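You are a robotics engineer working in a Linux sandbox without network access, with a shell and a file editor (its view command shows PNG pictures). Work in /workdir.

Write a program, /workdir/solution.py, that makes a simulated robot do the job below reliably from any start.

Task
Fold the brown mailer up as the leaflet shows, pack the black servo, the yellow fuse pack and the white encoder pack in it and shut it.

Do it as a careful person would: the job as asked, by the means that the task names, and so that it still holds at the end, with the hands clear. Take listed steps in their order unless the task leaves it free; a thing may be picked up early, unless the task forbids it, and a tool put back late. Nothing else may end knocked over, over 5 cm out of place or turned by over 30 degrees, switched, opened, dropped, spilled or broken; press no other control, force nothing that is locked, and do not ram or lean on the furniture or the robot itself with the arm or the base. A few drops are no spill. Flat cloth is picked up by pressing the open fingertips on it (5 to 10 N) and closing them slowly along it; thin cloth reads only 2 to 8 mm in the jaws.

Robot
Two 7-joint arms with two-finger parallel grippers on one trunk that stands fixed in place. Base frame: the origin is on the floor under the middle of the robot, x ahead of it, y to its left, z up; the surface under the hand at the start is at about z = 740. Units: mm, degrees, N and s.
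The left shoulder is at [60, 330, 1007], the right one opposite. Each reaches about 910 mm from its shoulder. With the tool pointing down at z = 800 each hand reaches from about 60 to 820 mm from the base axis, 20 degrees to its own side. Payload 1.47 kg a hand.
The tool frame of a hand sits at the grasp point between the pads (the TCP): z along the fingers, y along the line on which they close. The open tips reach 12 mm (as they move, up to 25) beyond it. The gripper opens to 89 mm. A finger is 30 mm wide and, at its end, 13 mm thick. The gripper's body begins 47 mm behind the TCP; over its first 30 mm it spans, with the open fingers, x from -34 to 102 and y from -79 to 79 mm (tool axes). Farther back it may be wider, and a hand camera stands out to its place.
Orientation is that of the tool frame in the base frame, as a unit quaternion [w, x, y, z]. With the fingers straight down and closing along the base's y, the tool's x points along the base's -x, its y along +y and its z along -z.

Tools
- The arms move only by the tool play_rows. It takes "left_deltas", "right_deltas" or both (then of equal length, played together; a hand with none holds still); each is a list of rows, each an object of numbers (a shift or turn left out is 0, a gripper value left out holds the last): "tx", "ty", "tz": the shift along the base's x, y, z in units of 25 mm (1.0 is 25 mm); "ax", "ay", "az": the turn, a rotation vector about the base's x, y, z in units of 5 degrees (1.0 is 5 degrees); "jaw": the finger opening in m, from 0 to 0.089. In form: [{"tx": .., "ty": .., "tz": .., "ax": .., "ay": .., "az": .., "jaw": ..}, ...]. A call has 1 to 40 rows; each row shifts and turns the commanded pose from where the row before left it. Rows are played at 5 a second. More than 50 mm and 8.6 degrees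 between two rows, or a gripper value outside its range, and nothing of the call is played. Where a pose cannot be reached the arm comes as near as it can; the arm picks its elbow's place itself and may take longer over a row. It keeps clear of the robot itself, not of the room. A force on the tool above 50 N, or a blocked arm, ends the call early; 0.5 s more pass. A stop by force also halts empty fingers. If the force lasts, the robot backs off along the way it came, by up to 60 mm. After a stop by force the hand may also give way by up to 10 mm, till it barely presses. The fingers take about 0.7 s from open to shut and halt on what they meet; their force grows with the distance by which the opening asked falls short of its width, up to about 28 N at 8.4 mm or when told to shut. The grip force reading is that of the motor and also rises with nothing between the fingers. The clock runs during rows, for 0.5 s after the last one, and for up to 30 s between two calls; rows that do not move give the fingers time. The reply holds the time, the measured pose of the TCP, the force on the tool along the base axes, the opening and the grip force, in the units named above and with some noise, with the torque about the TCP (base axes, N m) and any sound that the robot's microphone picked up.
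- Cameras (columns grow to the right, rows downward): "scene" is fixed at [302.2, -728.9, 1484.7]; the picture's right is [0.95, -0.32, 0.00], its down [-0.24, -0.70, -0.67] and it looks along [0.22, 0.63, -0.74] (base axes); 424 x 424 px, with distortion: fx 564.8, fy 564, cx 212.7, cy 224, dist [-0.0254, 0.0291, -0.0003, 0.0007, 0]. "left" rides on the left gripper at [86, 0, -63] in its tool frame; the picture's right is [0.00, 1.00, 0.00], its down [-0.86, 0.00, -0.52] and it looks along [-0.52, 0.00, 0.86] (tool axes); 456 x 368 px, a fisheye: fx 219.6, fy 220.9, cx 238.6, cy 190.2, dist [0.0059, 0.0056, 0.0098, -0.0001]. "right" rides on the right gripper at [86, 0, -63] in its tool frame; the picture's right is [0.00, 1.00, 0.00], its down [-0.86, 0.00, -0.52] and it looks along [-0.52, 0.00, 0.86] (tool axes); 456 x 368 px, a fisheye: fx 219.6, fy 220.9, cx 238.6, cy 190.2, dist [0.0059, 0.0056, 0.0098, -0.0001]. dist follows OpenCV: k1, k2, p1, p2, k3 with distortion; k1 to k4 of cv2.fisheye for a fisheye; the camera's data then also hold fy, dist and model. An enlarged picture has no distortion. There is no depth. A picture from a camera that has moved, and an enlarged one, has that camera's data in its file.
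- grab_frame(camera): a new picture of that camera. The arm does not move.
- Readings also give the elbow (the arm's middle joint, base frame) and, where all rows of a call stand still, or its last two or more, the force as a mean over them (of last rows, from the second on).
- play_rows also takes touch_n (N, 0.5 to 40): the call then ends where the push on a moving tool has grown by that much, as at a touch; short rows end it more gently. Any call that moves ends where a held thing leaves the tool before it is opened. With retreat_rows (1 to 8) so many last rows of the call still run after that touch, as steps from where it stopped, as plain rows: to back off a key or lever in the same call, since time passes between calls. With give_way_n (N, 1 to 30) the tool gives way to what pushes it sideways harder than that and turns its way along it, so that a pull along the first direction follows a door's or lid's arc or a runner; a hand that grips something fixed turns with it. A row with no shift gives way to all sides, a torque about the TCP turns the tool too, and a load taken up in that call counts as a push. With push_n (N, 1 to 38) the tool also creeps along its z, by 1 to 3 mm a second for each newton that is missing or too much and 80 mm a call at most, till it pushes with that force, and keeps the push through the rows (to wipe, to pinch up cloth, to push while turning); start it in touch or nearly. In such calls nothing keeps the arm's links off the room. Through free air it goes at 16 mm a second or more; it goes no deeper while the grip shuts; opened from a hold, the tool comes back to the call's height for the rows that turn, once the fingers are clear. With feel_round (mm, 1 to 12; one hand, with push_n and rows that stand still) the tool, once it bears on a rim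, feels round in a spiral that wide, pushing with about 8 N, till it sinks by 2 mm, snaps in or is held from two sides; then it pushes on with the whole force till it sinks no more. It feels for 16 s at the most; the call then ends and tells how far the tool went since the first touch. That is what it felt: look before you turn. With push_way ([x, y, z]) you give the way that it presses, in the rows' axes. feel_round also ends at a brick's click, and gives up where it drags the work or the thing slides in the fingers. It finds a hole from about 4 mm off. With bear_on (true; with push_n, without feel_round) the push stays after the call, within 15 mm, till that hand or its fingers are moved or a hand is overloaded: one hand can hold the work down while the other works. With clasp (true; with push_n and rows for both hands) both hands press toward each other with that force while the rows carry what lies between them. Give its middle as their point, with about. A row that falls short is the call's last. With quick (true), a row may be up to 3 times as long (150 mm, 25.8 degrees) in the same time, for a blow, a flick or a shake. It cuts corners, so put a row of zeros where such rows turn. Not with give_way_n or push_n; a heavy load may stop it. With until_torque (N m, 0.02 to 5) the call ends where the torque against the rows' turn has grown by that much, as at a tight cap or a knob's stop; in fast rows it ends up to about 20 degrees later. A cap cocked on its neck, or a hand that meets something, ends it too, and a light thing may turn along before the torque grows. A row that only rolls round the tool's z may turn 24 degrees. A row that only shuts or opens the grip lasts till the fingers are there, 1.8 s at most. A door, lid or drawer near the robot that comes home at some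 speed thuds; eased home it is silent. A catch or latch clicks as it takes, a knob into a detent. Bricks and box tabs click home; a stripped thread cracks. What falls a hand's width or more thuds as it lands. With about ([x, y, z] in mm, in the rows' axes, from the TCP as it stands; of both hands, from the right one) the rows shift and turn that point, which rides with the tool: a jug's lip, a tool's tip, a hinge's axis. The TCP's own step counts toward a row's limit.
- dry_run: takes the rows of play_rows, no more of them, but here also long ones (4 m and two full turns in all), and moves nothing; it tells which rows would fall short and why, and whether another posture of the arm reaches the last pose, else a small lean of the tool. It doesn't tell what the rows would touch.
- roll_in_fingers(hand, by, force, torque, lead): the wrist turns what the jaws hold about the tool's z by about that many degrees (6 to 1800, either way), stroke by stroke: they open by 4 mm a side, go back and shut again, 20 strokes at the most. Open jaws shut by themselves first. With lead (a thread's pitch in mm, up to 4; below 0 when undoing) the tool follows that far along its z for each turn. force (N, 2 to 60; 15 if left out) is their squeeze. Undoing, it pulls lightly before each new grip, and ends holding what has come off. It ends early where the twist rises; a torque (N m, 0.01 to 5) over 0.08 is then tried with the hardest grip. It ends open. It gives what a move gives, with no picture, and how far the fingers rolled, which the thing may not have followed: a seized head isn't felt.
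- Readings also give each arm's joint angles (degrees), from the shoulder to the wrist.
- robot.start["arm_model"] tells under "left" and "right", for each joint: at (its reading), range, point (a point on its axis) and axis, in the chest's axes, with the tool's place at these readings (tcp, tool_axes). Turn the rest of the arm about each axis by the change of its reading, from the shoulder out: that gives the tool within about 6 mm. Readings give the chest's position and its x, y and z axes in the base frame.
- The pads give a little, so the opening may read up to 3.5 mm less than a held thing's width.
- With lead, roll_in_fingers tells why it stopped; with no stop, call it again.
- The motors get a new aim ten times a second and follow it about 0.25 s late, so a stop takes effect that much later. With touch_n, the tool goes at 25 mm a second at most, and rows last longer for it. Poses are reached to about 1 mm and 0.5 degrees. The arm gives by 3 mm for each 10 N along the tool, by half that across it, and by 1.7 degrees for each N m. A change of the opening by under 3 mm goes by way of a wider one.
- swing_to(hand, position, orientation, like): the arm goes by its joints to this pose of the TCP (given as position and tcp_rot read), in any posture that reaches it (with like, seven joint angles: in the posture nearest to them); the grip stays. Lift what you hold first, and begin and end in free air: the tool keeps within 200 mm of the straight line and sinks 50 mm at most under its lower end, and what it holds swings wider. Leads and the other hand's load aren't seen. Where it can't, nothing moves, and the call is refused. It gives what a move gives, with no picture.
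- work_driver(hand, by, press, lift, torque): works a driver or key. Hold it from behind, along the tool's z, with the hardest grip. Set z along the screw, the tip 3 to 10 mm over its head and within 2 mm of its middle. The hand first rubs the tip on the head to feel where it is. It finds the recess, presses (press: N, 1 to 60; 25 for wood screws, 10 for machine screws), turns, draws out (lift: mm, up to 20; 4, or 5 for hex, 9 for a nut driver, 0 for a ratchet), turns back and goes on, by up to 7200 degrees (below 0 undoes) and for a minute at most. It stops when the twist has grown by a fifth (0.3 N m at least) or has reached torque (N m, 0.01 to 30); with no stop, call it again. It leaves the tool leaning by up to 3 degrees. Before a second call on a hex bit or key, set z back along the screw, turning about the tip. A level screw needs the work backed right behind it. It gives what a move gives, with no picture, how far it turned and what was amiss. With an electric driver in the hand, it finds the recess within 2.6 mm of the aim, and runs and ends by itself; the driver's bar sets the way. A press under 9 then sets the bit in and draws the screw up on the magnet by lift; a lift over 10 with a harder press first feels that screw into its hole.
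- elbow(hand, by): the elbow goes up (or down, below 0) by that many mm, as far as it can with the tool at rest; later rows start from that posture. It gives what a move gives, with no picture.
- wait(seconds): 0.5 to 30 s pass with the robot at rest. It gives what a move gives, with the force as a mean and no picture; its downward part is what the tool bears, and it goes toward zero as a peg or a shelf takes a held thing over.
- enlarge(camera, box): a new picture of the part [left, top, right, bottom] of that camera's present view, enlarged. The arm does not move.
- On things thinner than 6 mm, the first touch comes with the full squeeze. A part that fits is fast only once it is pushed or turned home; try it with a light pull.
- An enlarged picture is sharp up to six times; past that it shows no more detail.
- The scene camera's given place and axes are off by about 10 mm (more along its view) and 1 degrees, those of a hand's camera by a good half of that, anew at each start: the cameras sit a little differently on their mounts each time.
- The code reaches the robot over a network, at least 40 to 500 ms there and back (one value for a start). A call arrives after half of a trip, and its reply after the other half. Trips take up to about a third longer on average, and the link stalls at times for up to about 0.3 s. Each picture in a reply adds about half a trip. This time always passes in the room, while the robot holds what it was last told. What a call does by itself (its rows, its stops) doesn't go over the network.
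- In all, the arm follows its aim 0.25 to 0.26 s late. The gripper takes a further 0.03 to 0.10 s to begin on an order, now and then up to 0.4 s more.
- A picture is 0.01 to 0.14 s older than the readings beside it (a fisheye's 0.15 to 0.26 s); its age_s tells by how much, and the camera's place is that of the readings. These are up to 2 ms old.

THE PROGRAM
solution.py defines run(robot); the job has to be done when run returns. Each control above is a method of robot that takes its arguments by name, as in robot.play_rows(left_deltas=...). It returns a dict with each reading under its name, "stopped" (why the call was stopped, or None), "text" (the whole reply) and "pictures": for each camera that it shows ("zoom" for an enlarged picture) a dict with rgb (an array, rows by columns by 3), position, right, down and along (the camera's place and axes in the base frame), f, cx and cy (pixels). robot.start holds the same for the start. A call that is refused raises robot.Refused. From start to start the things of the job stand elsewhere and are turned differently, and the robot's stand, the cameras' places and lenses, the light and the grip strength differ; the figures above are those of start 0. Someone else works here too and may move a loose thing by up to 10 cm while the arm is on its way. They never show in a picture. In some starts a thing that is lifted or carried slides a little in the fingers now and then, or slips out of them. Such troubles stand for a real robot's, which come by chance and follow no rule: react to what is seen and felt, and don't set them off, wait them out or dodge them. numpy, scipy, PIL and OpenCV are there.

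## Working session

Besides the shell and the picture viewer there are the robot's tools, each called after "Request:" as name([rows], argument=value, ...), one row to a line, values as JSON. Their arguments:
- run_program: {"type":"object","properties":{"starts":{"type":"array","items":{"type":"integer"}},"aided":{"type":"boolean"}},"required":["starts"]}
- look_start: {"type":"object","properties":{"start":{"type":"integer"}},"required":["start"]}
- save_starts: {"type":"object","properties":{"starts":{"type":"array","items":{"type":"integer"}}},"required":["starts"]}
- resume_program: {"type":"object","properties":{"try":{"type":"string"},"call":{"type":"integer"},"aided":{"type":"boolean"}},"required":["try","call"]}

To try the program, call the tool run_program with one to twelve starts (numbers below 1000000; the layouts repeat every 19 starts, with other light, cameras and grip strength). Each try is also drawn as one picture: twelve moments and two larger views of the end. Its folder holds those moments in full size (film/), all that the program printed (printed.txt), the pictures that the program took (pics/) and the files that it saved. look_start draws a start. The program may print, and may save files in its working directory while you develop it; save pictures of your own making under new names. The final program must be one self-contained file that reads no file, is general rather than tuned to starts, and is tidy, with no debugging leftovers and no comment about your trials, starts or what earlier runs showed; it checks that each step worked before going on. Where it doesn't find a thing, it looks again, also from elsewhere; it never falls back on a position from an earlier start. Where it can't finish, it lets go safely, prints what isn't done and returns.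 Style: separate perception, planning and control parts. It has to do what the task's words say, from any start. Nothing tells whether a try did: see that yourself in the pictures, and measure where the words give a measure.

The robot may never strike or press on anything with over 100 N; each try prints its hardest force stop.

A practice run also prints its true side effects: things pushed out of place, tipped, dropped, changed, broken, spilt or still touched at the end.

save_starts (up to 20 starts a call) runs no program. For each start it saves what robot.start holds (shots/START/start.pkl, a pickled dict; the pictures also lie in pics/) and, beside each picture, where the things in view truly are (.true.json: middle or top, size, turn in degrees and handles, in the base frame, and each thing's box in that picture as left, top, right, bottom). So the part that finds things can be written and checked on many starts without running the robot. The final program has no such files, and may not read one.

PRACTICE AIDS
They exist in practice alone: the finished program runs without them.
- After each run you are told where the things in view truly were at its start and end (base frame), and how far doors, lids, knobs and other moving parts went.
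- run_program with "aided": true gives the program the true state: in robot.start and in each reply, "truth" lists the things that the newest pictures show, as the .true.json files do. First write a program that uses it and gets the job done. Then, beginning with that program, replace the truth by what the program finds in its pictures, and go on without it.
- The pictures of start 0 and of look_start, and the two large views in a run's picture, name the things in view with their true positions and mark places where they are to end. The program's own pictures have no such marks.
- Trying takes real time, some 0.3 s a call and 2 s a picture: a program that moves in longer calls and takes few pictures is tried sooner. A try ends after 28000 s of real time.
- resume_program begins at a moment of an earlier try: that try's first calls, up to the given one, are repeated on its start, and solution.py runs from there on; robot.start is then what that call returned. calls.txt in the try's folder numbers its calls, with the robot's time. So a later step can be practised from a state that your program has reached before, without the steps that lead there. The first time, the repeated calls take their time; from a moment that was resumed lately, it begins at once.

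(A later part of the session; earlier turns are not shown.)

```bash
cd /workdir && cat src/40_control.py src/50_job.py
```

```text
# =============================================================================================
# Control
# =============================================================================================

class Arms:
    """Plays paths of base-frame poses and keeps track of what has been commanded."""

    ROWS = 40
    LEAST_HEADING = -35

    def __init__(self, robot):
        self.robot, self.reply = robot, robot.start
        self.aim = {hand: self.pose(hand) for hand in HANDS}
        self.heading = {hand: split_axes(hand, self.aim[hand].R)[1] for hand in HANDS}
        self.clicks = 0

    def pose(self, hand):
        w, x, y, z = self.reply[f"{hand}_tcp_rot"]
        return Pose(np.array(self.reply[f"{hand}_position"], float),
                    Rotation.from_quat([x, y, z, w]).as_matrix(), self.width(hand))

    def width(self, hand):
        return float(self.reply[f"{hand}_gripper_width"])

    def force(self, hand):
        return np.array(self.reply.get(f"{hand}_mean force", self.reply[f"{hand}_contact_force"]))

    def wait(self, seconds):
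        self.note(self.robot.wait(seconds=seconds))

    def note(self, reply):
        self.reply = reply
        self.clicks += sum(line.count("click") for line in reply["text"].splitlines()
                           if line.startswith("heard"))

    def set_aim(self, hand, pose):
        self.aim[hand] = pose
        self.heading[hand] += wrap(split_axes(hand, pose.R)[1] - self.heading[hand])

    @staticmethod
    def spaced(start, poses, step, degrees):
        """The poses, with as many between them as the rows' lengths call for."""
        spaced = []
        for goal in poses:
            shift, spin = goal.p - start.p, rotation_vector(goal.R @ start.R.T)
            count = int(max(np.linalg.norm(shift) / step, np.linalg.norm(spin) / degrees)) + 1
            spaced += [Pose(start.p + shift * k, turn(spin, k) @ start.R, goal.jaw)
                       for k in np.arange(1, count + 1) / count]
            start = goal
        return spaced

    @staticmethod
    def rows(start, poses):
        rows = []
        for before, after in zip([start] + poses, poses):
            values = [*(after.p - before.p) / 25, *rotation_vector(after.R @ before.R.T) / 5]
            row = {key: round(float(value), 5) for key, value
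                   in zip(("tx", "ty", "tz", "ax", "ay", "az"), values) if abs(value) > 1e-5}
            if after.jaw is not None and (after is not before):
                row["jaw"] = float(np.clip(after.jaw, 0, 89)) / 1000
            rows.append(row)
        return rows

    def play(self, paths, carrying=False, **options):
        """Plays one pose a row for each given hand. Tells whether a touch ended it."""
        count = max(map(len, paths.values()))
        paths = {hand: path + path[-1:] * (count - len(path)) for hand, path in paths.items()}
        done = 0
        while done < count:
            part = {hand: path[done:done + self.ROWS] for hand, path in paths.items()}
            rows = {f"{hand}_deltas": self.rows(self.aim[hand], part[hand]) for hand in part}
            self.note(self.robot.play_rows(**rows, **options))
            stopped = self.reply["stopped"]
            played = int(stopped.split("row ")[1].split()[0]) if stopped else self.ROWS
            for hand in part:
                for pose in part[hand][:played]:
                    self.set_aim(hand, pose)
                if stopped:
                    self.set_aim(hand, self.pose(hand))
            if not stopped:
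                done += played
            elif "as much as was asked" in stopped:
                return True
            elif "held thing left" in stopped and not carrying:
                paths = {hand: self.spaced(self.aim[hand], path[done + played - 1:], 40, 8.4)
                         + path[-1:] for hand, path in paths.items()}
                done, count = 0, max(map(len, paths.values()))
            else:
                raise Setback(stopped)
        for hand in paths:
            if np.linalg.norm(self.pose(hand).p - self.aim[hand].p) > 16:
                self.set_aim(hand, self.pose(hand))
                raise Setback(f"the {hand} hand fell short")
        return False

    def follow(self, hand, poses, step=40, degrees=8.3, still=0, **options):
        path = self.spaced(self.aim[hand], poses, step, degrees)
        return self.play({hand: path + path[-1:] * still}, **options)

    def shift(self, hand, *shift, **options):
        return self.follow(hand, [self.aim[hand].moved(*shift).opened(None)], **options)

    def grip(self, hand, jaw, still=1):
        self.follow(hand, [self.aim[hand].opened(jaw)], still=still)

    def route(self, hand, goals, winding=0):
        """A path through free air on which the wrist turns only within its range."""
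        start, heading, path = self.aim[hand], self.heading[hand], []
        for goal in goals:
            lean = split_axes(hand, start.R)[0]
            new_lean, new = split_axes(hand, goal.R)
            new = (new - self.LEAST_HEADING - winding) % 360 + self.LEAST_HEADING + winding
            count = int(max(np.linalg.norm(goal.p - start.p) / 42,
                            np.hypot(new - heading, np.linalg.norm(new_lean - lean)) / 8)) + 1
            path += [Pose(start.p + (goal.p - start.p) * k,
                          turn(lean + (new_lean - lean) * k)
                          @ hand_axes(hand, heading + (new - heading) * k), goal.jaw)
                     for k in np.arange(1, count + 1) / count]
            start, heading = goal, new
        return self.spaced(self.aim[hand], path, 48, 8.5)

    def travel(self, goals, winding=0, **options):
        """Takes each given hand through its goals in free air and lets it come to rest."""
        paths = {hand: self.route(hand, goals[hand], winding) for hand in goals}
        self.play({hand: path + path[-1:] for hand, path in paths.items()}, **options)
        for hand in goals:
            self.set_aim(hand, self.pose(hand))

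    def reaches(self, hand, goals, winding=0):
        path = self.route(hand, goals, winding)
        path = path[::-(len(path) // self.ROWS + 2)][::-1]
        reply = self.robot.dry_run(**{f"{hand}_deltas": self.rows(self.aim[hand], path)})
        return "fall short" not in reply["text"]

    def touch_down(self, hand, pose, newtons=3):
        """Lowers the hand until it meets something at about the given pose."""
        self.follow(hand, [pose.moved(0, 0, 7)])
        if not self.follow(hand, [pose.moved(0, 0, -8)], step=3, touch_n=newtons):
            raise Setback(f"the {hand} hand met nothing to press on")

    def bear_down(self, hand, newtons):
        """Keeps a push downward, with no pull to the side."""
        give = np.zeros(2)
        for still in (6, 3, 3, 3):
            rows = [{"tx": float(give[0]) / 75, "ty": float(give[1]) / 75}] * 3 + [{}] * still
            self.note(self.robot.play_rows(**{f"{hand}_deltas": rows}, push_n=newtons,
                                           push_way=[0, 0, -1], bear_on=True))
            give = self.force(hand)[:2] / 2
            if np.linalg.norm(give) < 0.75:
                break
        self.set_aim(hand, self.pose(hand))


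class Job:
    """Carries the job out step by step, and looks at the result of each."""

    ATTEMPTS = 3

    def __init__(self, robot):
        self.arms = Arms(robot)
        self.eyes = Eyes(robot, self.arms)
        self.box = self.table = self.places = None
        self.things, self.done = {}, set()
        self.pinching = set()

    def steps(self):
        """What is to be done, how, and how to tell that it is."""
        def at_least(angle, *creases):
            return lambda: all(self.box[crease] >= angle for crease in creases)

        def noted(what):
            return lambda: what in self.done

        steps = [("find the mailer and the things", self.survey, (), noted("survey")),
                 ("make room for the blank", self.make_room, (), noted("room")),
                 ("crease the back wall", self.crease_back, (), at_least(17, "back wall")),
                 ("raise the front wall", self.raise_front, (), at_least(83, "front wall")),
                 ("raise the back wall", self.raise_back, (), at_least(52, "back wall"))]
        steps += [(f"fold the {hand} ears in", self.fold_ears, (hand,),
                   at_least(72, f"{hand} front ear", f"{hand} back ear")) for hand in HANDS[::-1]]
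        steps += [(f"roll the {hand} side in", self.roll_side, (hand,), noted(hand)) for hand in HANDS]
        steps += [(f"pack the {name}", self.pack, (name,), noted(name)) for name in SLOTS]
        steps += [(f"fold the {hand} lid wing in", self.fold_wing, (hand,),
                   at_least(80, f"{hand} lid wing")) for hand in HANDS]
        return steps + [("bend the tuck flap", self.bend_tuck, (), at_least(30, "tuck flap")),
                        ("shut the lid", self.shut, (), noted("shut"))]

    def carry_out(self):
        steps = self.steps()
        for index, (what, action, arguments, is_done) in enumerate(steps):
            try:
                self.insist(what, action, arguments, is_done)
            except Unfinished as reason:
                self.let_go()
                print(f"Stopped: {reason}. Not done: " + "; ".join(step[0] for step in steps[index:]))
                return
        print("The mailer is folded, packed and shut.")

    def insist(self, what, action, arguments, is_done):
        for attempt in range(self.ATTEMPTS):
            try:
                action(*arguments, attempt)
            except (Setback, self.arms.robot.Refused) as reason:
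                print(f"Setback while trying to {what}: {reason}")
                self.let_go()
                continue
            if is_done():
                return
            print(f"The attempt to {what} didn't take.")
        raise Unfinished(f"couldn't {what}")

    # ---- Moves in the mailer's frame

    def go(self, hand, *poses, **options):
        return self.arms.follow(hand, [self.box.to_base(pose) for pose in poses], **options)

    def come(self, poses):
        """Brings hands to poses in free air; one that has to turn far does so beside the box."""
        goals = {}
        for hand, pose in poses.items():
            old, new = self.arms.heading[hand], (split_axes(hand, pose.R)[1] + 35) % 360 - 35
            way = [aside_pose(hand, old - SIDE[hand] * self.box["yaw"]), aside_pose(hand, new)]
            goals[hand] = [self.box.to_base(p) for p in way * bool(abs(new - old) > 75) + [pose]]
        self.arms.travel(goals)

    def look(self, *loose):
        self.box = self.eyes.track(self.box, loose)

    def approach(self, plan, *loose, leeway=15):
        """Brings hands to the poses that the plan gives, until the mailer is seen to stay put."""
        for _ in range(3):
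            before = self.box
            self.come(plan())
            self.look(*loose)
            if self.box.near(before, leeway, leeway / 2):
                return
        raise Setback("the mailer doesn't stay where it was seen")

    def expect(self, changes):
        self.box = self.box.but(changes)

    def press(self, hand, pose, newtons):
        self.arms.touch_down(hand, self.box.to_base(pose))
        self.arms.bear_down(hand, newtons)
        self.expect({"rock": 0})

    def lift_off(self, hand, height):
        self.arms.set_aim(hand, self.arms.pose(hand))
        self.arms.shift(hand, 0, 0, height)

    def pinch(self, hand, pose, gap, thickness=CARD):
        self.go(hand, pose.opened(gap), step=18)
        self.pinching.add(hand)
        self.arms.grip(hand, 0, still=2)
        if self.arms.width(hand) > thickness + 3:
            raise Setback(f"the {hand} hand holds more than it should")

    def release(self, hand, distance=80, gap=35):
        self.arms.set_aim(hand, self.arms.pose(hand))
        self.arms.grip(hand, gap)
        self.pinching.discard(hand)
        self.arms.follow(hand, [self.arms.aim[hand].backed(distance)])

    def slide_to(self, hand, place):
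        """Slides the box, by the wall that the hand holds, to the given place."""
        goal = self.box.but({key: place[key] for key in ("x", "y", "yaw")})
        held = self.arms.aim[hand].turned(goal.axes @ self.box.axes.T, self.box.origin)
        self.arms.follow(hand, [held.moved(goal.origin - self.box.origin).opened(None)],
                         step=12, degrees=3)
        self.box = goal

    def let_go(self):
        """Opens what is pinched and takes both hands clear."""
        for hand in HANDS:
            try:
                self.arms.set_aim(hand, self.arms.pose(hand))
                if hand in self.pinching:
                    self.release(hand, 70, self.arms.width(hand) + 20)
                elif self.arms.aim[hand].p[2] < TABLE_Z + 260:
                    self.arms.follow(hand, [self.arms.aim[hand].backed(70).opened(None)], step=20)
                self.arms.shift(hand, 0, 30 * SIDE[hand], 30)
            except (Setback, self.arms.robot.Refused) as reason:
                print(f"The {hand} hand isn't clear: {reason}")

    # ---- Finding things and making room

    def survey(self, attempt):
        self.arms.travel({hand: [overview_pose(hand, attempt)] for hand in HANDS})
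        views = self.eyes.views(HANDS)
        self.box = self.eyes.find_blank(views)
        for hand in HANDS[::-1]:
            self.arms.travel({OTHER[hand]: [overview_pose(OTHER[hand]).moved(0, -150 * SIDE[hand], 0)],
                              hand: [survey_pose(hand, self.box)]})
            views += self.eyes.views([hand])
        self.box = self.eyes.calibrate(views, self.box)
        self.table = self.eyes.find_table(views, self.box)
        self.things = {name: self.eyes.find_thing(name, views, self.box) for name in SIZES}
        self.done.add("survey")

    def make_room(self, attempt):
        self.places = choose_places(self.box, self.table, self.things.values())
        for name, thing in self.things.items():
            if in_the_way(thing.x, thing.y, self.places.swept):
                self.park(name)
        self.done.add("room")

    def drag_to_edge(self):
        """Drags the blank under the fingertips, which slip on it by a share learnt on the way."""
        hand, pose, place = "left", drag_pose("left"), self.places.at_edge
        share, start, stroke = 0.8, None, None
        for _ in range(7):
            aside = aside_pose("right", 180).moved(0, min(0, place["y"] - self.box["y"]), 0)
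            self.approach(lambda: {hand: pose.moved(0, 0, 140), "right": aside}, "rock", leeway=40)
            if self.box.near(place, 5, 3.5, sideways=15):
                return
            if start is not None and np.linalg.norm(stroke) > 15:
                share = np.clip((self.box.origin - start) @ stroke / (stroke @ stroke), 0.5, 1)
            start, stroke = self.box.origin, (place.origin - self.box.origin) / share
            self.expect({"rock": 0})
< truncated lines 322-355 >
...e back wall's crease a little, so that a finger will go under the lid."""
        self.stand_by_at_edge(back_wall_press("right"))
        self.press("right", back_wall_press("right"), 22)
        start, peak = lift_pose("left", 0), 72 + 5 * attempt
        self.slip_under("left", start)
        self.go("left", *sweep(lambda a: lift_pose("left", a), 0, peak), step=20, still=3)
        self.go("left", *sweep(lambda a: lift_pose("left", a), peak, 35, peak, 25), step=30, still=3)
        self.go("left", lift_pose("left", 25).moved(-30, 0, 0))
        self.lift_off("right", 90)
        self.expect({"back wall": 26})
        self.come({"left": watch_pose("left").moved(-30, 20, -30)})
        self.look("back wall", "rock")

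    def raise_front(self, attempt):
        hand = "left"
        self.stand_by_at_edge(base_press("right"))
        self.press("right", base_press("right"), 17)

        def pose(angle):
            return front_wall_pose(hand, self.box, angle)

        first, peak = max(0, self.box["front wall"] - 18), 153 + 2 * attempt
        self.slip_under(hand, pose(first))
        self.go(hand, *sweep(pose, first, 130), step=15)
        self.go(hand, *sweep(pose, 130, peak), step=2.5, still=3)
        self.arms.wait(5 + 3 * attempt)
        self.go(hand, *sweep(pose, peak, 66), step=15)
        self.go(hand, pose(66).moved(-20, 0, 80))
        self.lift_off("right", 90)
        self.expect({"front wall": 86, "left front ear": -12, "right front ear": -12})
        self.come({hand: watch_pose(hand)})
        self.look("front wall", "rock")

    def hold_front(self, hand):
        self.pinch(hand, front_pinch(hand, self.box), 40)
        self.expect({"front wall": 88, "rock": 0})
        self.go(hand, front_pinch(hand, self.box).moved(0, 0, -1), step=15, still=2)

    def raise_back(self, attempt):
        hand, hold = "right", flap_press("left")

        def pose(angle):
            return back_wall_pose(hand, self.box, angle)

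        def first():
            return self.box["back wall"] - 8

        if not self.box.near(self.places.at_back, 25, 8):
            self.approach(lambda: {"left": front_pinch("left", self.box).backed(75).opened(40),
                                   hand: aside_pose(hand, 270)}, "rock")
            self.hold_front("left")
            self.slide_to("left", self.places.at_back)
            self.release("left")
        self.approach(lambda: {"left": hold.moved(0, 0, 130),
                               hand: pose(first()).backed(60).moved(0, 0, 50)}, "back wall", "rock")
        self.press("left", hold, 16)
        self.go(hand, pose(first()).backed(60), pose(first()))
        self.go(hand, *sweep(pose, first(), 90), step=25, still=2)
        self.go(hand, *sweep(pose, 90, 136 + 3 * attempt), step=25, still=20)
        self.go(hand, *sweep(pose, 136, 62), step=30)
        self.go(hand, pose(62).backed(70))
        self.lift_off("left", 110)
        self.expect({"back wall": 69})
        self.come({hand: aside_pose(hand, 270)})
        self.look("back wall")

    # ---- Ears and sides

    def fold_ears(self, hand, attempt):
        holder, s = OTHER[hand], SIDE[hand]

        def stand_off():
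            return ear_pose(hand, self.box, "back", 0).moved(14, 85 * s, 105)

        self.approach(lambda: {holder: front_pinch(holder, self.box).backed(75).opened(40),
                               hand: stand_off()}, "back wall")
        self.hold_front(holder)
        if not self.box.near(self.places.at_work, 20, 6):
            self.come({hand: aside_pose(hand, 90)})
            self.slide_to(holder, self.places.at_work)
        self.approach(lambda: {hand: stand_off()}, "back wall")
        for end, toward_edge in (("back", 14), ("front", -14)):
            name = f"{hand} {end} ear"
            if self.box[name] >= 72:
                continue

            def pose(angle):
                return ear_pose(hand, self.box, end, angle)

            first = max(0, self.box[name] - 15)
            start = pose(first).moved(toward_edge, 0, 0)
            self.go(hand, start.moved(0, 55 * s, 45) if end == "back" else start.moved(0, 0, 60), step=25)
            self.go(hand, start, step=18)
            self.go(hand, *sweep(pose, first, 168 if end == "back" else 165), step=12, still=15)
            self.go(hand, *sweep(pose, 165, 70), step=15)
            self.go(hand, pose(70).moved(-15 if end == "back" else 0, 30 * s, 65), step=25)
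            self.expect({name: 92})
        self.release(holder)
        self.expect({"front wall": 86})
        self.come({hand: stand_off()})
        self.look(f"{hand} front ear", f"{hand} back ear", "back wall")

    def hold_lid(self, holder):
        self.pinch(holder, lid_pinch(holder, self.box), 50)

    def roll_side(self, hand, attempt):
        holder, s = OTHER[hand], SIDE[hand]

        def flap(angle):
            return flap_pose(hand, self.box, angle)

        def stand_off():
            return flap(19).backed(130).moved(0, 18 * s, 0)

        self.approach(lambda: {holder: lid_pinch(holder, self.box).backed(90).opened(50),
                               hand: stand_off()}, "back wall")
        self.hold_lid(holder)
        self.go(holder, *sweep(lambda a: lid_pinch(holder, self.box.but({"back wall": a})),
                               self.box["back wall"], 89), step=12, still=3)
        self.expect({"back wall": 89})
        self.look()
        level = self.arms.aim[holder]
        far_edge = self.box.origin + self.box.axes @ Y * -88 * s

        def tilt(*angles):
            self.arms.follow(holder, [level.turned(turn(self.box.axes @ X * s, angle), far_edge)
                                      for angle in angles], still=2)

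        tilt(4.5, 9)
        self.go(hand, flap(19).moved(0, 18 * s, 0).backed(90), flap(19).moved(0, 8 * s, 0))
        self.go(hand, flap(31), step=8, still=1)
        tilt(4.5, 0)
        self.go(hand, *sweep(flap, 31, 90), step=15, still=2)
        self.go(hand, roll_pose(hand, self.box, -15), step=8)
        self.go(hand, *sweep(lambda a: roll_pose(hand, self.box, a), -15, 85), step=10, still=2)
        self.arms.clicks = 0
        *closing, shut = straddle_poses(hand)
        for pose, step in zip(closing, (6, 6, 4, 4, 4)):
            self.go(hand, pose, step=step)
        self.go(hand, shut.opened(0), still=3)
        self.arms.grip(hand, 30)
        self.arms.shift(hand, 0, 0, 70)
        top = wall_top_press(hand)
        self.go(hand, top.moved(0, 0, 10), still=2)
        self.go(hand, top.moved(0, 0, -12), step=2, touch_n=14)
        self.lift_off(hand, 70)
        self.release(holder, 90, 50)
        self.expect({f"{hand} outer wall": 89.5, f"{hand} wall top": 86, f"{hand} inner wall": 93.5,
                     f"{hand} front ear": 89.5, f"{hand} back ear": 89.5, "back wall": 86})
        self.come({hand: watch_pose(hand)})
        self.look(f"{hand} outer wall", "back wall")
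        if self.arms.clicks and self.box[f"{hand} outer wall"] > 80:
            self.done.add(hand)

    # ---- Packing

    def hand_for(self, thing):
        return "left" if thing.y > self.box["y"] else "right"

    def lane(self, hand, pose):
        """A pose of the given axes, level with the given one but well to the side of the box."""
        u = self.box.from_base(pose.p)[0]
        return pose._replace(p=self.box.origin + self.box.axes @ [u, 270 * SIDE[hand], 150])

    def way_to(self, hand, pose):
        start = self.arms.aim[hand].opened(None)
        return [self.lane(hand, start), self.lane(hand, pose), pose]

    def sight(self, name):
        """Looks at a thing from close above."""
        for _ in range(3):
            thing = self.things[name]
            hand = self.hand_for(thing)
            self.arms.travel({OTHER[hand]: self.way_to(OTHER[hand], self.box.to_base(aside_pose(OTHER[hand])))[::2],
                              hand: self.way_to(hand, sighting_pose(hand, thing))})
            self.things[name] = self.eyes.find_thing(name, self.eyes.views([hand]), self.box)
            if np.linalg.norm(self.things[name].foot - thing.foot) < 60:
                return hand
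        raise Setback(f"the {name} doesn't stay where it was seen")

    def pick(self, hand, name, choices):
        """Takes the thing with the first of the grasps that is free and in reach, if any is."""
        for _ in range(3):
            thing = self.things[name]
            for grasp, winding in itertools.product(choices(thing), (0, -25, 25)):
                above = grasp.pose.backed(75).opened(grasp.width + 20)
                if (clearance(self.arms.route(hand, [above, grasp.pose], winding), self.box) > 10
                        and self.arms.reaches(hand, [above, grasp.pose], winding)):
                    break
            else:
                return None
            self.arms.travel({hand: [above]}, winding)
            self.things[name] = self.eyes.find_thing(name, self.eyes.views([hand]), self.box)
            if np.linalg.norm(self.things[name].foot - thing.foot) < 12:
                break
        else:
            raise Setback(f"the {name} doesn't stay where it was seen")
        pose = grasp.pose.moved(self.things[name].foot - thing.foot)
        if self.arms.follow(hand, [pose.backed(32).opened(above.jaw)]) or self.arms.follow(
                hand, [pose.opened(above.jaw)], step=5, touch_n=6):
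            raise Setback(f"a finger met something beside the {name}")
        self.pinching.add(hand)
        self.arms.grip(hand, 0, still=2)
        self.check_held(hand, name, grasp)
        return grasp

    def check_held(self, hand, name, grasp):
        if not grasp.width - 9 < self.arms.width(hand) < grasp.width + 6:
            raise Setback(f"the {name} isn't in the fingers")

    def set_down(self, hand, name, grasp, way, pose):
        self.arms.shift(hand, 0, 0, 85, step=20, carrying=True)
        self.arms.travel({hand: [goal.opened(None) for goal in way + [pose.backed(85)]]}, carrying=True)
        self.check_held(hand, name, grasp)
        self.arms.follow(hand, [pose.backed(28).opened(None)], step=20, carrying=True)
        self.arms.follow(hand, [pose.backed(4).opened(None), pose.moved(0, 0, -3).opened(None)],
                         step=4, touch_n=3, carrying=True)
        self.arms.grip(hand, self.arms.width(hand) + 9)
        self.pinching.discard(hand)
        self.arms.follow(hand, [self.arms.aim[hand].backed(95)], step=20)

    def park(self, name):
        """Puts a thing at a free and handy place on the table."""
        hand = self.sight(name)
        others = [thing for thing in self.things.values() if thing.name not in self.done | {name}]
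        spots = parking_spots(hand, self.things[name], others, self.places, self.table)
        if not spots:
            raise Setback(f"there is no free place for the {name}")
        ways = (False,) if name == "black servo" else (False, True)
        grasp = self.pick(hand, name, lambda thing: [
            grasp for leans in ((0,), (18, -18)) for lengthwise in ways
            for grasp in grasps(hand, thing, lengthwise, leans)])
        if grasp is None:
            raise Setback(f"the {name} can't be reached")
        thing = self.things[name]
        lengthwise = grasp.width == thing.size[0]
        R = hand_axes(hand, 20 if lengthwise == SLOTS[name].lengthwise else 110, -grasp.lean)
        pose = tips_at([*spots[0], TABLE_Z + grasp.height], R, grasp.width)
        self.set_down(hand, name, grasp, [], pose)
        self.things[name] = self.eyes.find_thing(name, self.eyes.views([hand]), self.box)

    def pack(self, name, attempt):
        slot = SLOTS[name]
        for _ in range(2):
            hand = self.sight(name)
            grasp = self.pick(hand, name, lambda thing: grasps(
                hand, thing, slot.lengthwise, (slot.lean, slot.lean + 10)))
            if grasp is not None:
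                break
            self.park(name)
        else:
            raise Setback(f"the {name} can't be reached")
        pose = self.box.to_base(slot_pose(hand, slot, grasp))
        way = [self.lane(hand, self.arms.aim[hand]), self.lane(hand, pose.backed(85))]
        self.set_down(hand, name, grasp, way, pose)
        self.come({hand: watch_pose(hand)})
        self.look()
        if self.eyes.is_packed(name, self.box):
            self.done.add(name)

    # ---- The lid

    def fold_wing(self, hand, attempt):
        holder, name = OTHER[hand], f"{hand} lid wing"

        def pose(angle):
            return wing_pose(hand, self.box, angle)

        def start():
            return pose(max(0, self.box[name] - 15)).moved(16, 0, 0)

        self.approach(lambda: {holder: lid_pinch(holder, self.box).backed(90).opened(50),
                               hand: start().backed(80)}, "back wall")
        self.hold_lid(holder)
        self.look()
        self.go(hand, start(), step=20)
        self.go(hand, *sweep(pose, max(0, self.box[name] - 15), 165), step=12, still=15)
        self.go(hand, *sweep(pose, 165, 70), step=15)
        self.go(hand, pose(70).backed(70))
        self.release(holder, 90, 50)
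        self.expect({name: 92})
        self.look(name)

    def bend_tuck(self, attempt):
        hand, holder = "right", "left"
        self.approach(lambda: {holder: side_pinch(holder, self.box).backed(70).opened(32),
                               hand: tuck_pinch(hand, self.box).backed(90).opened(40)}, "back wall")
        self.pinch(holder, side_pinch(holder, self.box), 32, 10)
        self.arms.shift(holder, 0, 0, -1)
        self.look()
        self.pinch(hand, tuck_pinch(hand, self.box), 40)
        rest = self.box["lid"]

        def pose(angle):
            return tuck_pinch(hand, self.box.but({"lid": rest - 0.07 * angle, "tuck flap": angle}))

        self.go(hand, *sweep(pose, self.box["tuck flap"], 102 + 4 * attempt), step=15, still=12)
        self.go(hand, *sweep(pose, 102, 48), step=15, still=1)
        self.release(hand, 60)
        self.release(holder, 70, 32)
        self.expect({"tuck flap": 47, "back wall": 84})
        self.come({holder: aside_pose(holder)})
        self.look("tuck flap", "back wall")

    def shut(self, attempt):
        hand = "right"
        self.approach(lambda: {hand: shutting_poses(hand, self.box)[0][0].moved(0, 0, 45)}, "tuck flap")
        bend, lower = shutting_poses(hand, self.box)
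        self.go(hand, bend[0])
        self.go(hand, *bend[1:], step=8, still=1)
        self.go(hand, lower[0], still=2)
        self.go(hand, *lower[1:8], step=8, still=1)
        self.go(hand, *lower[8:12], step=6, still=2)
        self.go(hand, *lower[12:], step=3, still=2)
        self.arms.wait(3)
        self.lift_off(hand, 80)
        self.expect({"lid": 177 - self.box["back wall"], "tuck flap": 88})
        self.come({hand: watch_pose(hand), "left": watch_pose("left")})
        self.look("lid")
        if self.box["lid"] + self.box["back wall"] > 172:
            self.done.add("shut")


def run(robot):
    Job(robot).carry_out()
```

```bash
cd /workdir && sed -n 160,205p src/50_job.py; cat tools/devhook.py tools/truthhook.py tools/mk.sh; cat tools/mock.py
```

```text
        for _ in range(7):
            aside = aside_pose("right", 180).moved(0, min(0, place["y"] - self.box["y"]), 0)
            self.approach(lambda: {hand: pose.moved(0, 0, 140), "right": aside}, "rock", leeway=40)
            if self.box.near(place, 5, 3.5, sideways=15):
                return
            if start is not None and np.linalg.norm(stroke) > 15:
                share = np.clip((self.box.origin - start) @ stroke / (stroke @ stroke), 0.5, 1)
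            start, stroke = self.box.origin, (place.origin - self.box.origin) / share
            self.expect({"rock": 0})
            middle = pose.moved(self.box.axes.T @ (start + stroke - place.origin) / -2)
            self.go(hand, middle.moved(0, 0, 40))
            self.arms.touch_down(hand, self.box.to_base(middle))
            self.arms.shift(hand, 0, 0, -9, step=5, still=1)
            twist = (place["yaw"] - self.box["yaw"]) / share ** 0.5
            pressed = self.arms.aim[hand].opened(None)
            self.arms.follow(hand, [pressed.turned(turn(Z, twist), start).moved(stroke)],
                             step=9, degrees=3)
            self.arms.shift(hand, 0, 0, 40, step=20)
            self.expect(place)
        raise Setback("the blank doesn't follow the hand")

    def stand_by_at_edge(self, hold):
        """The blank overhangs, the right hand is over the place where it will hold it."""
        def overhangs():
            return self.box.near(self.places.at_edge, 7, 5, sideways=25)

        for _ in range(3):
            if not overhangs():
                self.drag_to_edge()
            self.come({"left": watch_pose("left").moved(-30, 20, -30)})
            self.approach(lambda: {"right": hold.moved(0, 0, 90)}, "rock")
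            if overhangs():
                return
        raise Setback("the blank doesn't stay at the table's edge")

    # ---- Front and back wall

    def slip_under(self, hand, pose):
        self.come({hand: pose.moved(-5, 0, 0).backed(60)})
        self.go(hand, pose.moved(-5, 0, 0), pose.moved(-1, 0, 0), step=15)

    def crease_back(self, attempt):
        """Bends the back wall's crease a little, so that a finger will go under the lid."""
        self.stand_by_at_edge(back_wall_press("right"))
        self.press("right", back_wall_press("right"), 22)
        start, peak = lift_pose("left", 0), 72 + 5 * attempt


# ---- DEV: logging
import builtins
_log=open('log.txt','w')
def print(*a):
    builtins.print(*a,file=_log,flush=True)
    if str(a[0]).startswith(('Setback','The ','Stopped')): builtins.print(str(a[0])[:170])
_insist=Job.insist
def insist(s,what,*a): print('##',what,'t%.0f'%s.arms.reply.get('clock',0)); return _insist(s,what,*a)
Job.insist=insist
_note=Arms.note
def note(s,r):
    _note(s,r); s.calls=getattr(s,'calls',0)+1
    odd=[l[:170] for l in r['text'].split('\n') if not l.startswith(('left_','right_','chest','clock','truth','stops so far')) and 'joints allow' not in l and 'as much as was asked' not in l]
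    F=[np.linalg.norm(s.force(h)) for h in HANDS]
    if odd or max(F)>24: print('   ! t%.0f'%r['clock'],odd,[s.force(h).round().tolist() for h in HANDS] if max(F)>24 else '')
Arms.note=note
_sd=Job.check_held
def ch(s,hand,name,grasp): print('    held',name,s.arms.width(hand),'lean',grasp.lean,'head %.0f'%s.arms.heading[hand]); _sd(s,hand,name,grasp)
Job.check_held=ch


# ---- DEV: truth instead of perception, saving all views
import pickle
from scipy.optimize import least_squares
EDGES={0:228,11:228,2:278,3:278,10:278,13:278,14:278,16:278,5:330,18:330,7:428}
CX0=[356,542,370,464,559,486,514,554,518,539,439,412,560,391,421,501,470,549,527]
SHORT=lambda n:''.join({'left':'L','right':'R','lid':'lid','tuck':'tuck','flap':'','wall':'w','wing':'g'}.get(w,w[0]) for w in n.split())
def brief(b): return '(%.1f,%.1f,%.1f) '%(b['x'],b['y'],b['yaw'])+' '.join('%s=%.0f'%(SHORT(k),v) for k,v in b.items() if k not in('x','y','yaw') and abs(v)>0.6)
def true_box(T,prior):
    b=Mailer(prior); data=[]
    for n,t in T.items():
        if 'now' in t: b[n[13:]]=t['now']
    for n,t in T.items():
        if 'now' in t:
            k=n[13:]; pn=PANELS[k]; u={'front ear':-88.2,'back ear':88.2,'lid wing':172.3}.get(k.split(' ',1)[-1],pn.hinge[0])
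            data.append((pn.parent,np.array([u,pn.hinge[1],1.4]),np.array(t['pivot'])))
    if 'brown mailer' in T:
        t=T['brown mailer']; data.append(('base',np.array([0,0,1.4]),np.array(t['centre']))); b.update(x=t['centre'][0],y=t['centre'][1],yaw=t['yaw']+90,rock=t['tilt'])
    if len(data)<3: return b
    keys=('x','y','yaw','rock'); x0=np.array([b[k] for k in keys],float)
    def f(x):
        P=b.but(dict(zip(keys,x))).placed(); return np.r_[np.concatenate([P[n][0]@p+P[n][1]-q for n,p,q in data]),(x-x0)[2:]*[0.7,2]]
    return b.but(dict(zip(keys,map(float,least_squares(f,x0,loss='soft_l1').x))))
class TrueEyes(Eyes):
    n=0
    def views(s,hands):
        out=[]; s.T={}
        for h in hands:
            r=s.robot.grab_frame(camera=h); c=dict(r['pictures'][h]); s.T.update({t['name']:t for t in r.get('truth',[])})
            c['rgb']=cv2.imencode('.png',c['rgb'])[1].tobytes(); c['hand']=h; c['poses']={k:tuple(s.arms.pose(k)) for k in HANDS}; out.append(c)
        s.all={**getattr(s,'all',{}),**s.T}
        return out
    def save(s,kind,**d):
        TrueEyes.n+=1; d={k:(dict(v) if isinstance(v,Mailer) else v) for k,v in d.items()}
        pickle.dump(dict(kind=kind,T=s.T,**d),open('v%03d_%s.pkl'%(TrueEyes.n,kind),'wb'))
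    def find_blank(s,views): s.save('blank',views=views); return true_box(s.all,Mailer())
    def calibrate(s,views,box): b=true_box(s.all,box); s.save('calib',views=views,true=b,all=s.all); print('start',brief(b)); return b
    def find_table(s,views,box):
        c=[t for t in s.robot.start['truth'] if t['name']=='brown mailer'][0]['centre'][0]
        return Table(EDGES.get(int(np.argmin(np.abs(np.array(CX0)-c))),378),0.)
    def find_thing(s,name,views,box):
        t={**{t['name']:t for t in s.robot.start['truth']},**s.all}[name]
        if len(views)==1: s.save('thing',views=views,name=name,box=box); print('   ',name,t['centre'],t['yaw'],t['tilt'],'' if name in s.T else 'UNSEEN')
        return Thing(name,t['centre'][0],t['centre'][1],t['yaw'],SIZES[name])
    def track(s,box,loose):
        s.last=v=s.views(HANDS); b=true_box(s.T,box); s.save('track',views=v,prior=box,loose=loose,true=b)
        print('  v%d t%.0f'%(TrueEyes.n,s.arms.reply['clock']),brief(b)); return b
    def is_packed(s,name,box):
        t=s.all[name]; p=box.from_base(np.array(t['centre'])); print('   packed',name,p.round(),t['yaw'],t['tilt']); return abs(p[0])<50 and abs(p[1])<70
Eyes=TrueEyes
cd /workdir
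case "$1" in
 truth) cat src/*.py tools/devhook.py tools/truthhook.py;;
 dev) cat src/*.py tools/devhook.py tools/eyehook.py;;
 *) cat src/*.py;;
esac > solution.py
[ -n "$2" ] && cat $2 >> solution.py
python3 -c "import ast;ast.parse(open('solution.py').read())"
"""offline run with a perfect robot: transit clearance and IK margins"""
import sys,pickle,numpy as np,glob
src=''.join(open(f).read() for f in sorted(glob.glob('/workdir/src/*.py')))
exec(src)
G={}; exec(open('/workdir/tools/chk.py').read(),G)
def hpts(P):
    lo,hi=hand_blocks(P.jaw); o=[]
    for a,b in zip(lo,hi):
        g=np.stack(np.meshgrid(*[np.linspace(p,q,int((q-p)/25)+2) for p,q in zip(a,b)]),-1).reshape(-1,3); o.append(g)
    return np.vstack(o)@P.R.T+P.p
def dist(pts,P):
    lo,hi=hand_blocks(P.jaw); l=((pts-P.p)@P.R)[:,None]; return np.linalg.norm(np.maximum(0,np.maximum(lo-l,l-hi)),axis=2).min()
class Mock:
    class Refused(Exception): pass
    def __init__(s,ik):
        s.P={h:Pose(np.array([440,180*SIDE[h],1010.]),hand_axes(h),89) for h in HANDS}; s.t=0; s.start=s.reply(); s.free=False; s.rep={}; s.ik=ik; s.n=0; s.calls=0
    def reply(s,stopped=None,text=''):
        r=dict(stopped=stopped,text='heard: click',clock=s.t)
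        for h,P in s.P.items():
            q=Rotation.from_matrix(P.R).as_quat(); r.update({h+'_position':P.p,h+'_tcp_rot':[q[3],*q[:3]],h+'_gripper_width':P.jaw,h+'_contact_force':[0,0,0]})
        return r
    def rec(s,k,v):
        fr=sys._getframe(); 
        while fr and not (fr.f_code.co_name in STEPF): fr=fr.f_back
        key=(s.step,k); 
        if key not in s.rep or v<s.rep[key][0]: s.rep[key]=(v,src.split('\n')[fr.f_lineno-1].strip()[:70] if fr else '')
    def play_rows(s,**kw):
        rows={h:kw[h+'_deltas'] for h in HANDS if h+'_deltas' in kw}; n=len(next(iter(rows.values()))); assert n<=40 and all(len(r)==n for r in rows.values()); s.calls+=1
        for i in range(n):
            for h in rows:
                r=rows[h][i]; d=np.array([r.get(k,0) for k in('tx','ty','tz')])*25; a=np.array([r.get(k,0) for k in('ax','ay','az')])*5
                assert np.linalg.norm(d)<=50 and np.linalg.norm(a)<=8.6,(d,a)
                if 'touch_n' in kw and kw['touch_n']!=6 and i>=n//2 and n<8 or kw.get('touch_n')==14 and i==5: return s.reply('stopped in row %d (x): as much as was asked'%(i+1))
                P=s.P[h]; j=r.get('jaw',P.jaw/1000)*1000
                if j==0 and s.held and h in s.job.pinching: j=s.held
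                s.P[h]=P=Pose(P.p+d,turn(a)@P.R,j)
                if not (np.any(d) or np.any(a)): continue
                pts=hpts(P); s.rec('hands',dist(pts,s.P[OTHER[h]])-30)
                m=pts[:,0]<160
                if m.any(): s.rec(h[0]+' beam',np.hypot(np.maximum(0,pts[:,0]-160),np.maximum(0,pts[:,2]-740)).min()-20)
                if s.free and s.job.box is not None: s.rec(h[0]+' box',clearance([P],s.job.box)-20)
                s.n+=1
                if s.ik and s.n%s.ik==0:
                    q,e=G['natural'](h,P.p,P.R); s.rec(h[0]+' reach',1-e); s.rec(h[0]+' q6',min(q[5]+85,170-q[5])); s.rec(h[0]+' q7',168-abs(q[6]) if not s.free else 99); s.rec(h[0]+' q4',min(q[3]-25,160-q[3]))
            s.t+=0.2
        s.t+=0.7; return s.reply()
    def wait(s,seconds): s.t+=seconds; return s.reply()
    def dry_run(s,**kw): return dict(text='every row is in reach')
STEPF={'survey','park','pack','drag_to_edge','stand_by_at_edge','crease_back','raise_front','raise_back','fold_ears','roll_side','fold_wing','bend_tuck','shut'}
def simulate(box,edge,things,ik=0,y=None):
    rb=Mock(ik); rb.held=0; looks=[0]
    class E:
        def __init__(s,*a): pass
        def views(s,h): looks[0]+=len(h); return list(h)
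        def find_blank(s,v): return box
        def calibrate(s,v,b): return b
        def find_table(s,v,b):
            return type('T',(),dict(edge_at=lambda s,y:edge,edge_yaw=0.,far=edge+485,bare=lambda s,p,r:edge+r<p[0]<edge+420 and abs(p[1])<400))()
        def find_thing(s,n,v,b,*a): return things[n]
        def track(s,b,l): looks[0]+=2; return b
        def is_packed(s,*a): return True
    globals()['Eyes']=E; job=rb.job=Job(rb)
    tr=job.arms.travel
    def travel(*a,**k): rb.free=True; tr(*a,**k); rb.free=False
    job.arms.travel=travel; ins=job.insist
    def insist(what,*a): rb.step=what; ins(what,*a)
    job.insist=insist
    job.check_held=lambda *a:None
    sd=job.set_down
    def set_down(hand,name,grasp,way,pose):
        sd(hand,name,grasp,way,pose); print('   put',name,pose.p.round()) if not way else 0; things[name]=things[name]._replace(x=pose.p[0],y=pose.p[1])
    job.set_down=set_down
    if y is not None:
        cp=choose_places
        def cp2(*a):
            P=cp(*a); P.at_back['y']=P.at_work['y']=y; return P
        globals()['choose_places']=cp2
    job.carry_out()
    if y is not None: globals()['choose_places']=cp
    print('edge',edge,'at',[(round(p['x']),p['y']) for p in job.places[:3]],'t %.0f calls %d pics %d'%(rb.t,rb.calls,looks[0]))
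    for (st,k),(v,l) in rb.rep.items():
        if v<0: print('  %-28s %-8s %5.0f  %s'%(st,k,v,l))
def layout(i):
    import json; T={}
    for c in ('scene','left','right'):
        for t in json.load(open(f'/workdir/shots/{i}/pics/000_{c}.true.json'))['things']: T[t['name']]=t
    m=T['brown mailer']; E={0:228,11:228,2:278,3:278,10:278,13:278,14:278,16:278,5:330,18:330,7:428}
    return Mailer(x=m['centre'][0],y=m['centre'][1],yaw=m['yaw']+90),E.get(i,378),{n:Thing(n,*T[n]['centre'][:2],T[n]['yaw'],SIZES[n]) for n in SIZES}
if __name__=='__main__':
    for i in sys.argv[2:]:
        i,*y=i.split(':'); print('== layout',i); simulate(*layout(int(i)),ik=int(sys.argv[1]),y=float(y[0]) if y else None)
```

```bash
cd /workdir && ls runs/ | tail -30; ls runs/050_start2; for k in 2 8; do echo == $k; cut -c1-420 runs/050_start$k/log.txt | head -30; done
```

```text
034_start9
035_start9
036_start9
037_start9
038_start9
039_start9
040_start9
041_start9
042_start9
043_start9
044_start9
045_start9
046_start0
046_start1
046_start13
047_start9
048_start0
049_start0
049_start1
049_start13
050_start1
050_start11
050_start15
050_start16
050_start18
050_start2
050_start3
050_start5
050_start7
050_start8
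calls.txt
film
film.png
log.txt
pics
printed.txt
solution.py
v001_blank.pkl
v002_blank.pkl
v003_blank.pkl
== 2
## find the mailer and the things t0
   ! t8 ['left hand out of reach, approached as far as the arm can: row 7 (row 7: joint 2, 7 at its end (1 is at the shoulder); short by 7.0 mm and 3.0 degrees)'] 
Setback while trying to find the mailer and the things: the right hand fell short
   ! t22 ['left hand out of reach, approached as far as the arm can: row 7 (row 7: joint 2, 7 at its end (1 is at the shoulder); short by 7.0 mm and 3.0 degrees)'] 
Setback while trying to find the mailer and the things: the right hand fell short
   ! t35 ['left hand out of reach, approached as far as the arm can: row 7 (row 7: joint 2, 7 at its end (1 is at the shoulder); short by 8.0 mm and 3.0 degrees)'] 
Setback while trying to find the mailer and the things: the right hand fell short
Stopped: couldn't find the mailer and the things. Not done: find the mailer and the things; make room for the blank; crease the back wall; raise the front wall; raise the back wall; fold the right ears in; fold the left ears in; roll the left side in; roll the right side in; pack the black servo; pack the yellow fuse pack; pack the white encoder pack; fold the left lid wing in; fold the right lid wing in; bend the tu
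== 8
## find the mailer and the things t0
   ! t10 ['left hand out of reach, approached as far as the arm can: row 5 (row 5: joint 7 at its end (1 is at the shoulder); short by 15.0 mm and 3.0 degrees)'] 
Setback while trying to find the mailer and the things: the right hand fell short
   ! t24 ['left hand out of reach, approached as far as the arm can: row 5 (row 5: joint 7 at its end (1 is at the shoulder); short by 15.0 mm and 3.0 degrees)'] 
Setback while trying to find the mailer and the things: the right hand fell short
   ! t38 ['left hand out of reach, approached as far as the arm can: row 5 (row 5: joint 7 at its end (1 is at the shoulder); short by 15.0 mm and 3.0 degrees)'] 
Setback while trying to find the mailer and the things: the right hand fell short
Stopped: couldn't find the mailer and the things. Not done: find the mailer and the things; make room for the blank; crease the back wall; raise the front wall; raise the back wall; fold the right ears in; fold the left ears in; roll the left side in; roll the right side in; pack the black servo; pack the yellow fuse pack; pack the white encoder pack; fold the left lid wing in; fold the right lid wing in; bend the tu
```

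```bash
cd /workdir && cut -c1-200 runs/050_start2/calls.txt | head -8; for k in 15 16 5; do echo == $k; grep -v '^  v' runs/050_start$k/log.txt | cut -c1-260 | head -40; done
```

```text
1 2.2 s play_rows
2 2.3 s grab_frame
3 2.5 s grab_frame
4 5.8 s play_rows
5 6.0 s grab_frame
6 8.2 s play_rows
7 9.7 s play_rows
8 10.7 s play_rows
== 15
## find the mailer and the things t0
start (500.7,-183.5,29.0) 
## make room for the blank t10
   ! t14 ['right hand out of reach, approached as far as the arm can: row 10 (row 10: joint 7 at its end (1 is at the shoulder); short by 15.0 mm and 3.0 degrees)'] 
Setback while trying to make room for the blank: the left hand fell short
   ! t18 ['right hand out of reach, approached as far as the arm can: row 3 (row 3: joint 7 at its end (1 is at the shoulder); short by 17.0 mm and 0.0 degrees)'] 
The right hand isn't clear: the right hand fell short
   ! t19 ['right hand out of reach, approached as far as the arm can: row 3 (row 3: joint 7 at its end (1 is at the shoulder); short by 7.0 mm and 1.0 degrees)'] 
Setback while trying to make room for the blank: the right hand fell short
   ! t24 ['right hand out of reach, approached as far as the arm can: row 3 (row 3: joint 7 at its end (1 is at the shoulder); short by 10.0 mm and 0.0 degrees)'] 
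The right hand isn't clear: the right hand fell short
   ! t25 ['right hand out of reach, approached as far as the arm can: row 3 (row 3: joint 7 at its end (1 is at the shoulder); short by 9.0 mm and 1.0 degrees)'] 
Setback while trying to make room for the blank: the right hand fell short
   ! t29 ['right hand out of reach, approached as far as the arm can: row 3 (row 3: joint 7 at its end (1 is at the shoulder); short by 10.0 mm and 1.0 degrees)'] 
The right hand isn't clear: the right hand fell short
   ! t34 ['right hand out of reach, approached as far as the arm can: row 3 (row 3: joint 7 at its end (1 is at the shoulder); short by 20.0 mm and 1.0 degrees)'] 
The right hand isn't clear: the right hand fell short
Stopped: couldn't make room for the blank. Not done: make room for the blank; crease the back wall; raise the front wall; raise the back wall; fold the right ears in; fold the left ears in; roll the left side in; roll the right side in; pack the black servo; p
== 16
## find the mailer and the things t0
start (470.0,-1.7,17.4) 
## make room for the blank t9
    black servo [423.0, 255.0, 750.0] -151.0 0 
    black servo [423.0, 255.0, 750.0] -151.0 0 
    held black servo 40.3 lean 0 head 29
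    held black servo 40.3 lean 0 head 20
    black servo [580.0, 320.0, 750.0] -160.0 0 
    yellow fuse pack [505.0, 242.0, 748.0] 174.0 0 
    yellow fuse pack [505.0, 242.0, 748.0] 174.0 0 
    held yellow fuse pack 36.4 lean 0 head -6
    held yellow fuse pack 36.4 lean 0 head 110
    yellow fuse pack [460.0, 300.0, 748.0] -70.0 0 
## crease the back wall t54
   ! t68 ['stopped in row 5 (left hand): the held thing left the tool; the commanded pose is now the measured one'] 
   ! t83 ['stopped in row 3 (left hand): the held thing left the tool; the commanded pose is now the measured one'] 
   ! t103 [] [[1.0, 0.0, 0.0], [-4.0, -2.0, 24.0]]
## raise the front wall t117
   ! t151 ['stopped in row 3 (right hand): the held thing left the tool; the commanded pose is now the measured one'] 
## raise the back wall t154
   ! t210 ['stopped in row 3 (left hand): the held thing left the tool; the commanded pose is now the measured one'] 
## fold the right ears in t214
   ! t241 ['right hand out of reach, approached as far as the arm can: row 19 (row 19: joint 1 at its end (1 is at the shoulder); short by 8.0 mm and 1.0 degrees)'] 
Setback while trying to fold the right ears in: the right hand fell short
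   ! t269 ['right hand out of reach, approached as far as the arm can: row 12 (row 12: joint 1 at its end (1 is at the shoulder); short by 6.0 mm and 1.0 degrees)'] 
Setback while trying to fold the right ears in: the right hand fell short
   ! t314 ['right hand out of reach, approached as far as the arm can: row 11 (row 11: joint 1, 5 at its end (1 is at the shoulder); short by 8.0 mm and 3.0 degrees)'] 
Setback while trying to fold the right ears in: the right hand fell short
Stopped: couldn't fold the right ears in. Not done: fold the right ears in; fold the left ears in; roll the left side in; roll the right side in; pack the black servo; pack the yellow fuse pack; pack the white encoder pack; fold the left lid wing in; fold the 
== 5
## find the mailer and the things t0
start (486.0,-106.5,12.6) 
## make room for the blank t8
    black servo [406.0, 130.0, 750.0] -164.0 0 
    black servo [406.0, 130.0, 750.0] -164.0 0 
    held black servo 40.4 lean 0 head 16
    held black servo 40.4 lean 0 head 20
    black servo [559.0, 279.0, 750.0] -160.0 0 
    yellow fuse pack [581.0, 128.0, 748.0] 176.0 0 
    yellow fuse pack [581.0, 128.0, 748.0] 176.0 0 
    held yellow fuse pack 36.2 lean 0 head -4
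    held yellow fuse pack 36.2 lean 0 head 110
    yellow fuse pack [641.0, 198.0, 748.0] -70.0 0 
## crease the back wall t49
   ! t64 ['stopped in row 15 (left hand): the held thing left the tool; the commanded pose is now the measured one'] 
   ! t66 ['stopped in row 3 (left hand): the held thing left the tool; the commanded pose is now the measured one'] 
   ! t78 ['stopped in row 3 (left hand): the held thing left the tool; the commanded pose is now the measured one'] 
Setback while trying to crease the back wall: the right hand fell short
## raise the front wall t144
   ! t176 ['stopped in row 3 (right hand): the held thing left the tool; the commanded pose is now the measured one'] 
## raise the back wall t179
   ! t226 ['stopped in row 2 (left hand): the held thing left the tool; the commanded pose is now the measured one'] 
## fold the right ears in t229
## fold the left ears in t279
## roll the left side in t330
   ! t365 ['stopped in row 4 (left hand): the held thing left the tool; the commanded pose is now the measured one'] 
   ! t377 ['heard: click, click'] 
## roll the right side in t382
   ! t422 ['heard: click, click'] 
## pack the black servo t428
    black servo [559.0, 279.0, 750.0] -160.0 0 
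    black servo [559.0, 279.0, 750.0] -160.0 0 
    held black servo 40.6 lean 8 head 20
    held black servo 40.6 lean 8 head 1
   packed black servo [  1. -33.  13.] 180.0 0
## pack the yellow fuse pack t452
    yellow fuse pack [699.0, 249.0, 748.0] -68.0 0 
    yellow fuse pack [699.0, 249.0, 748.0] -68.0 0 
    yellow fuse pack [699.0, 249.0, 748.0] -68.0 0 
    held yellow fuse pack 56.0 lean 15 head 22
```

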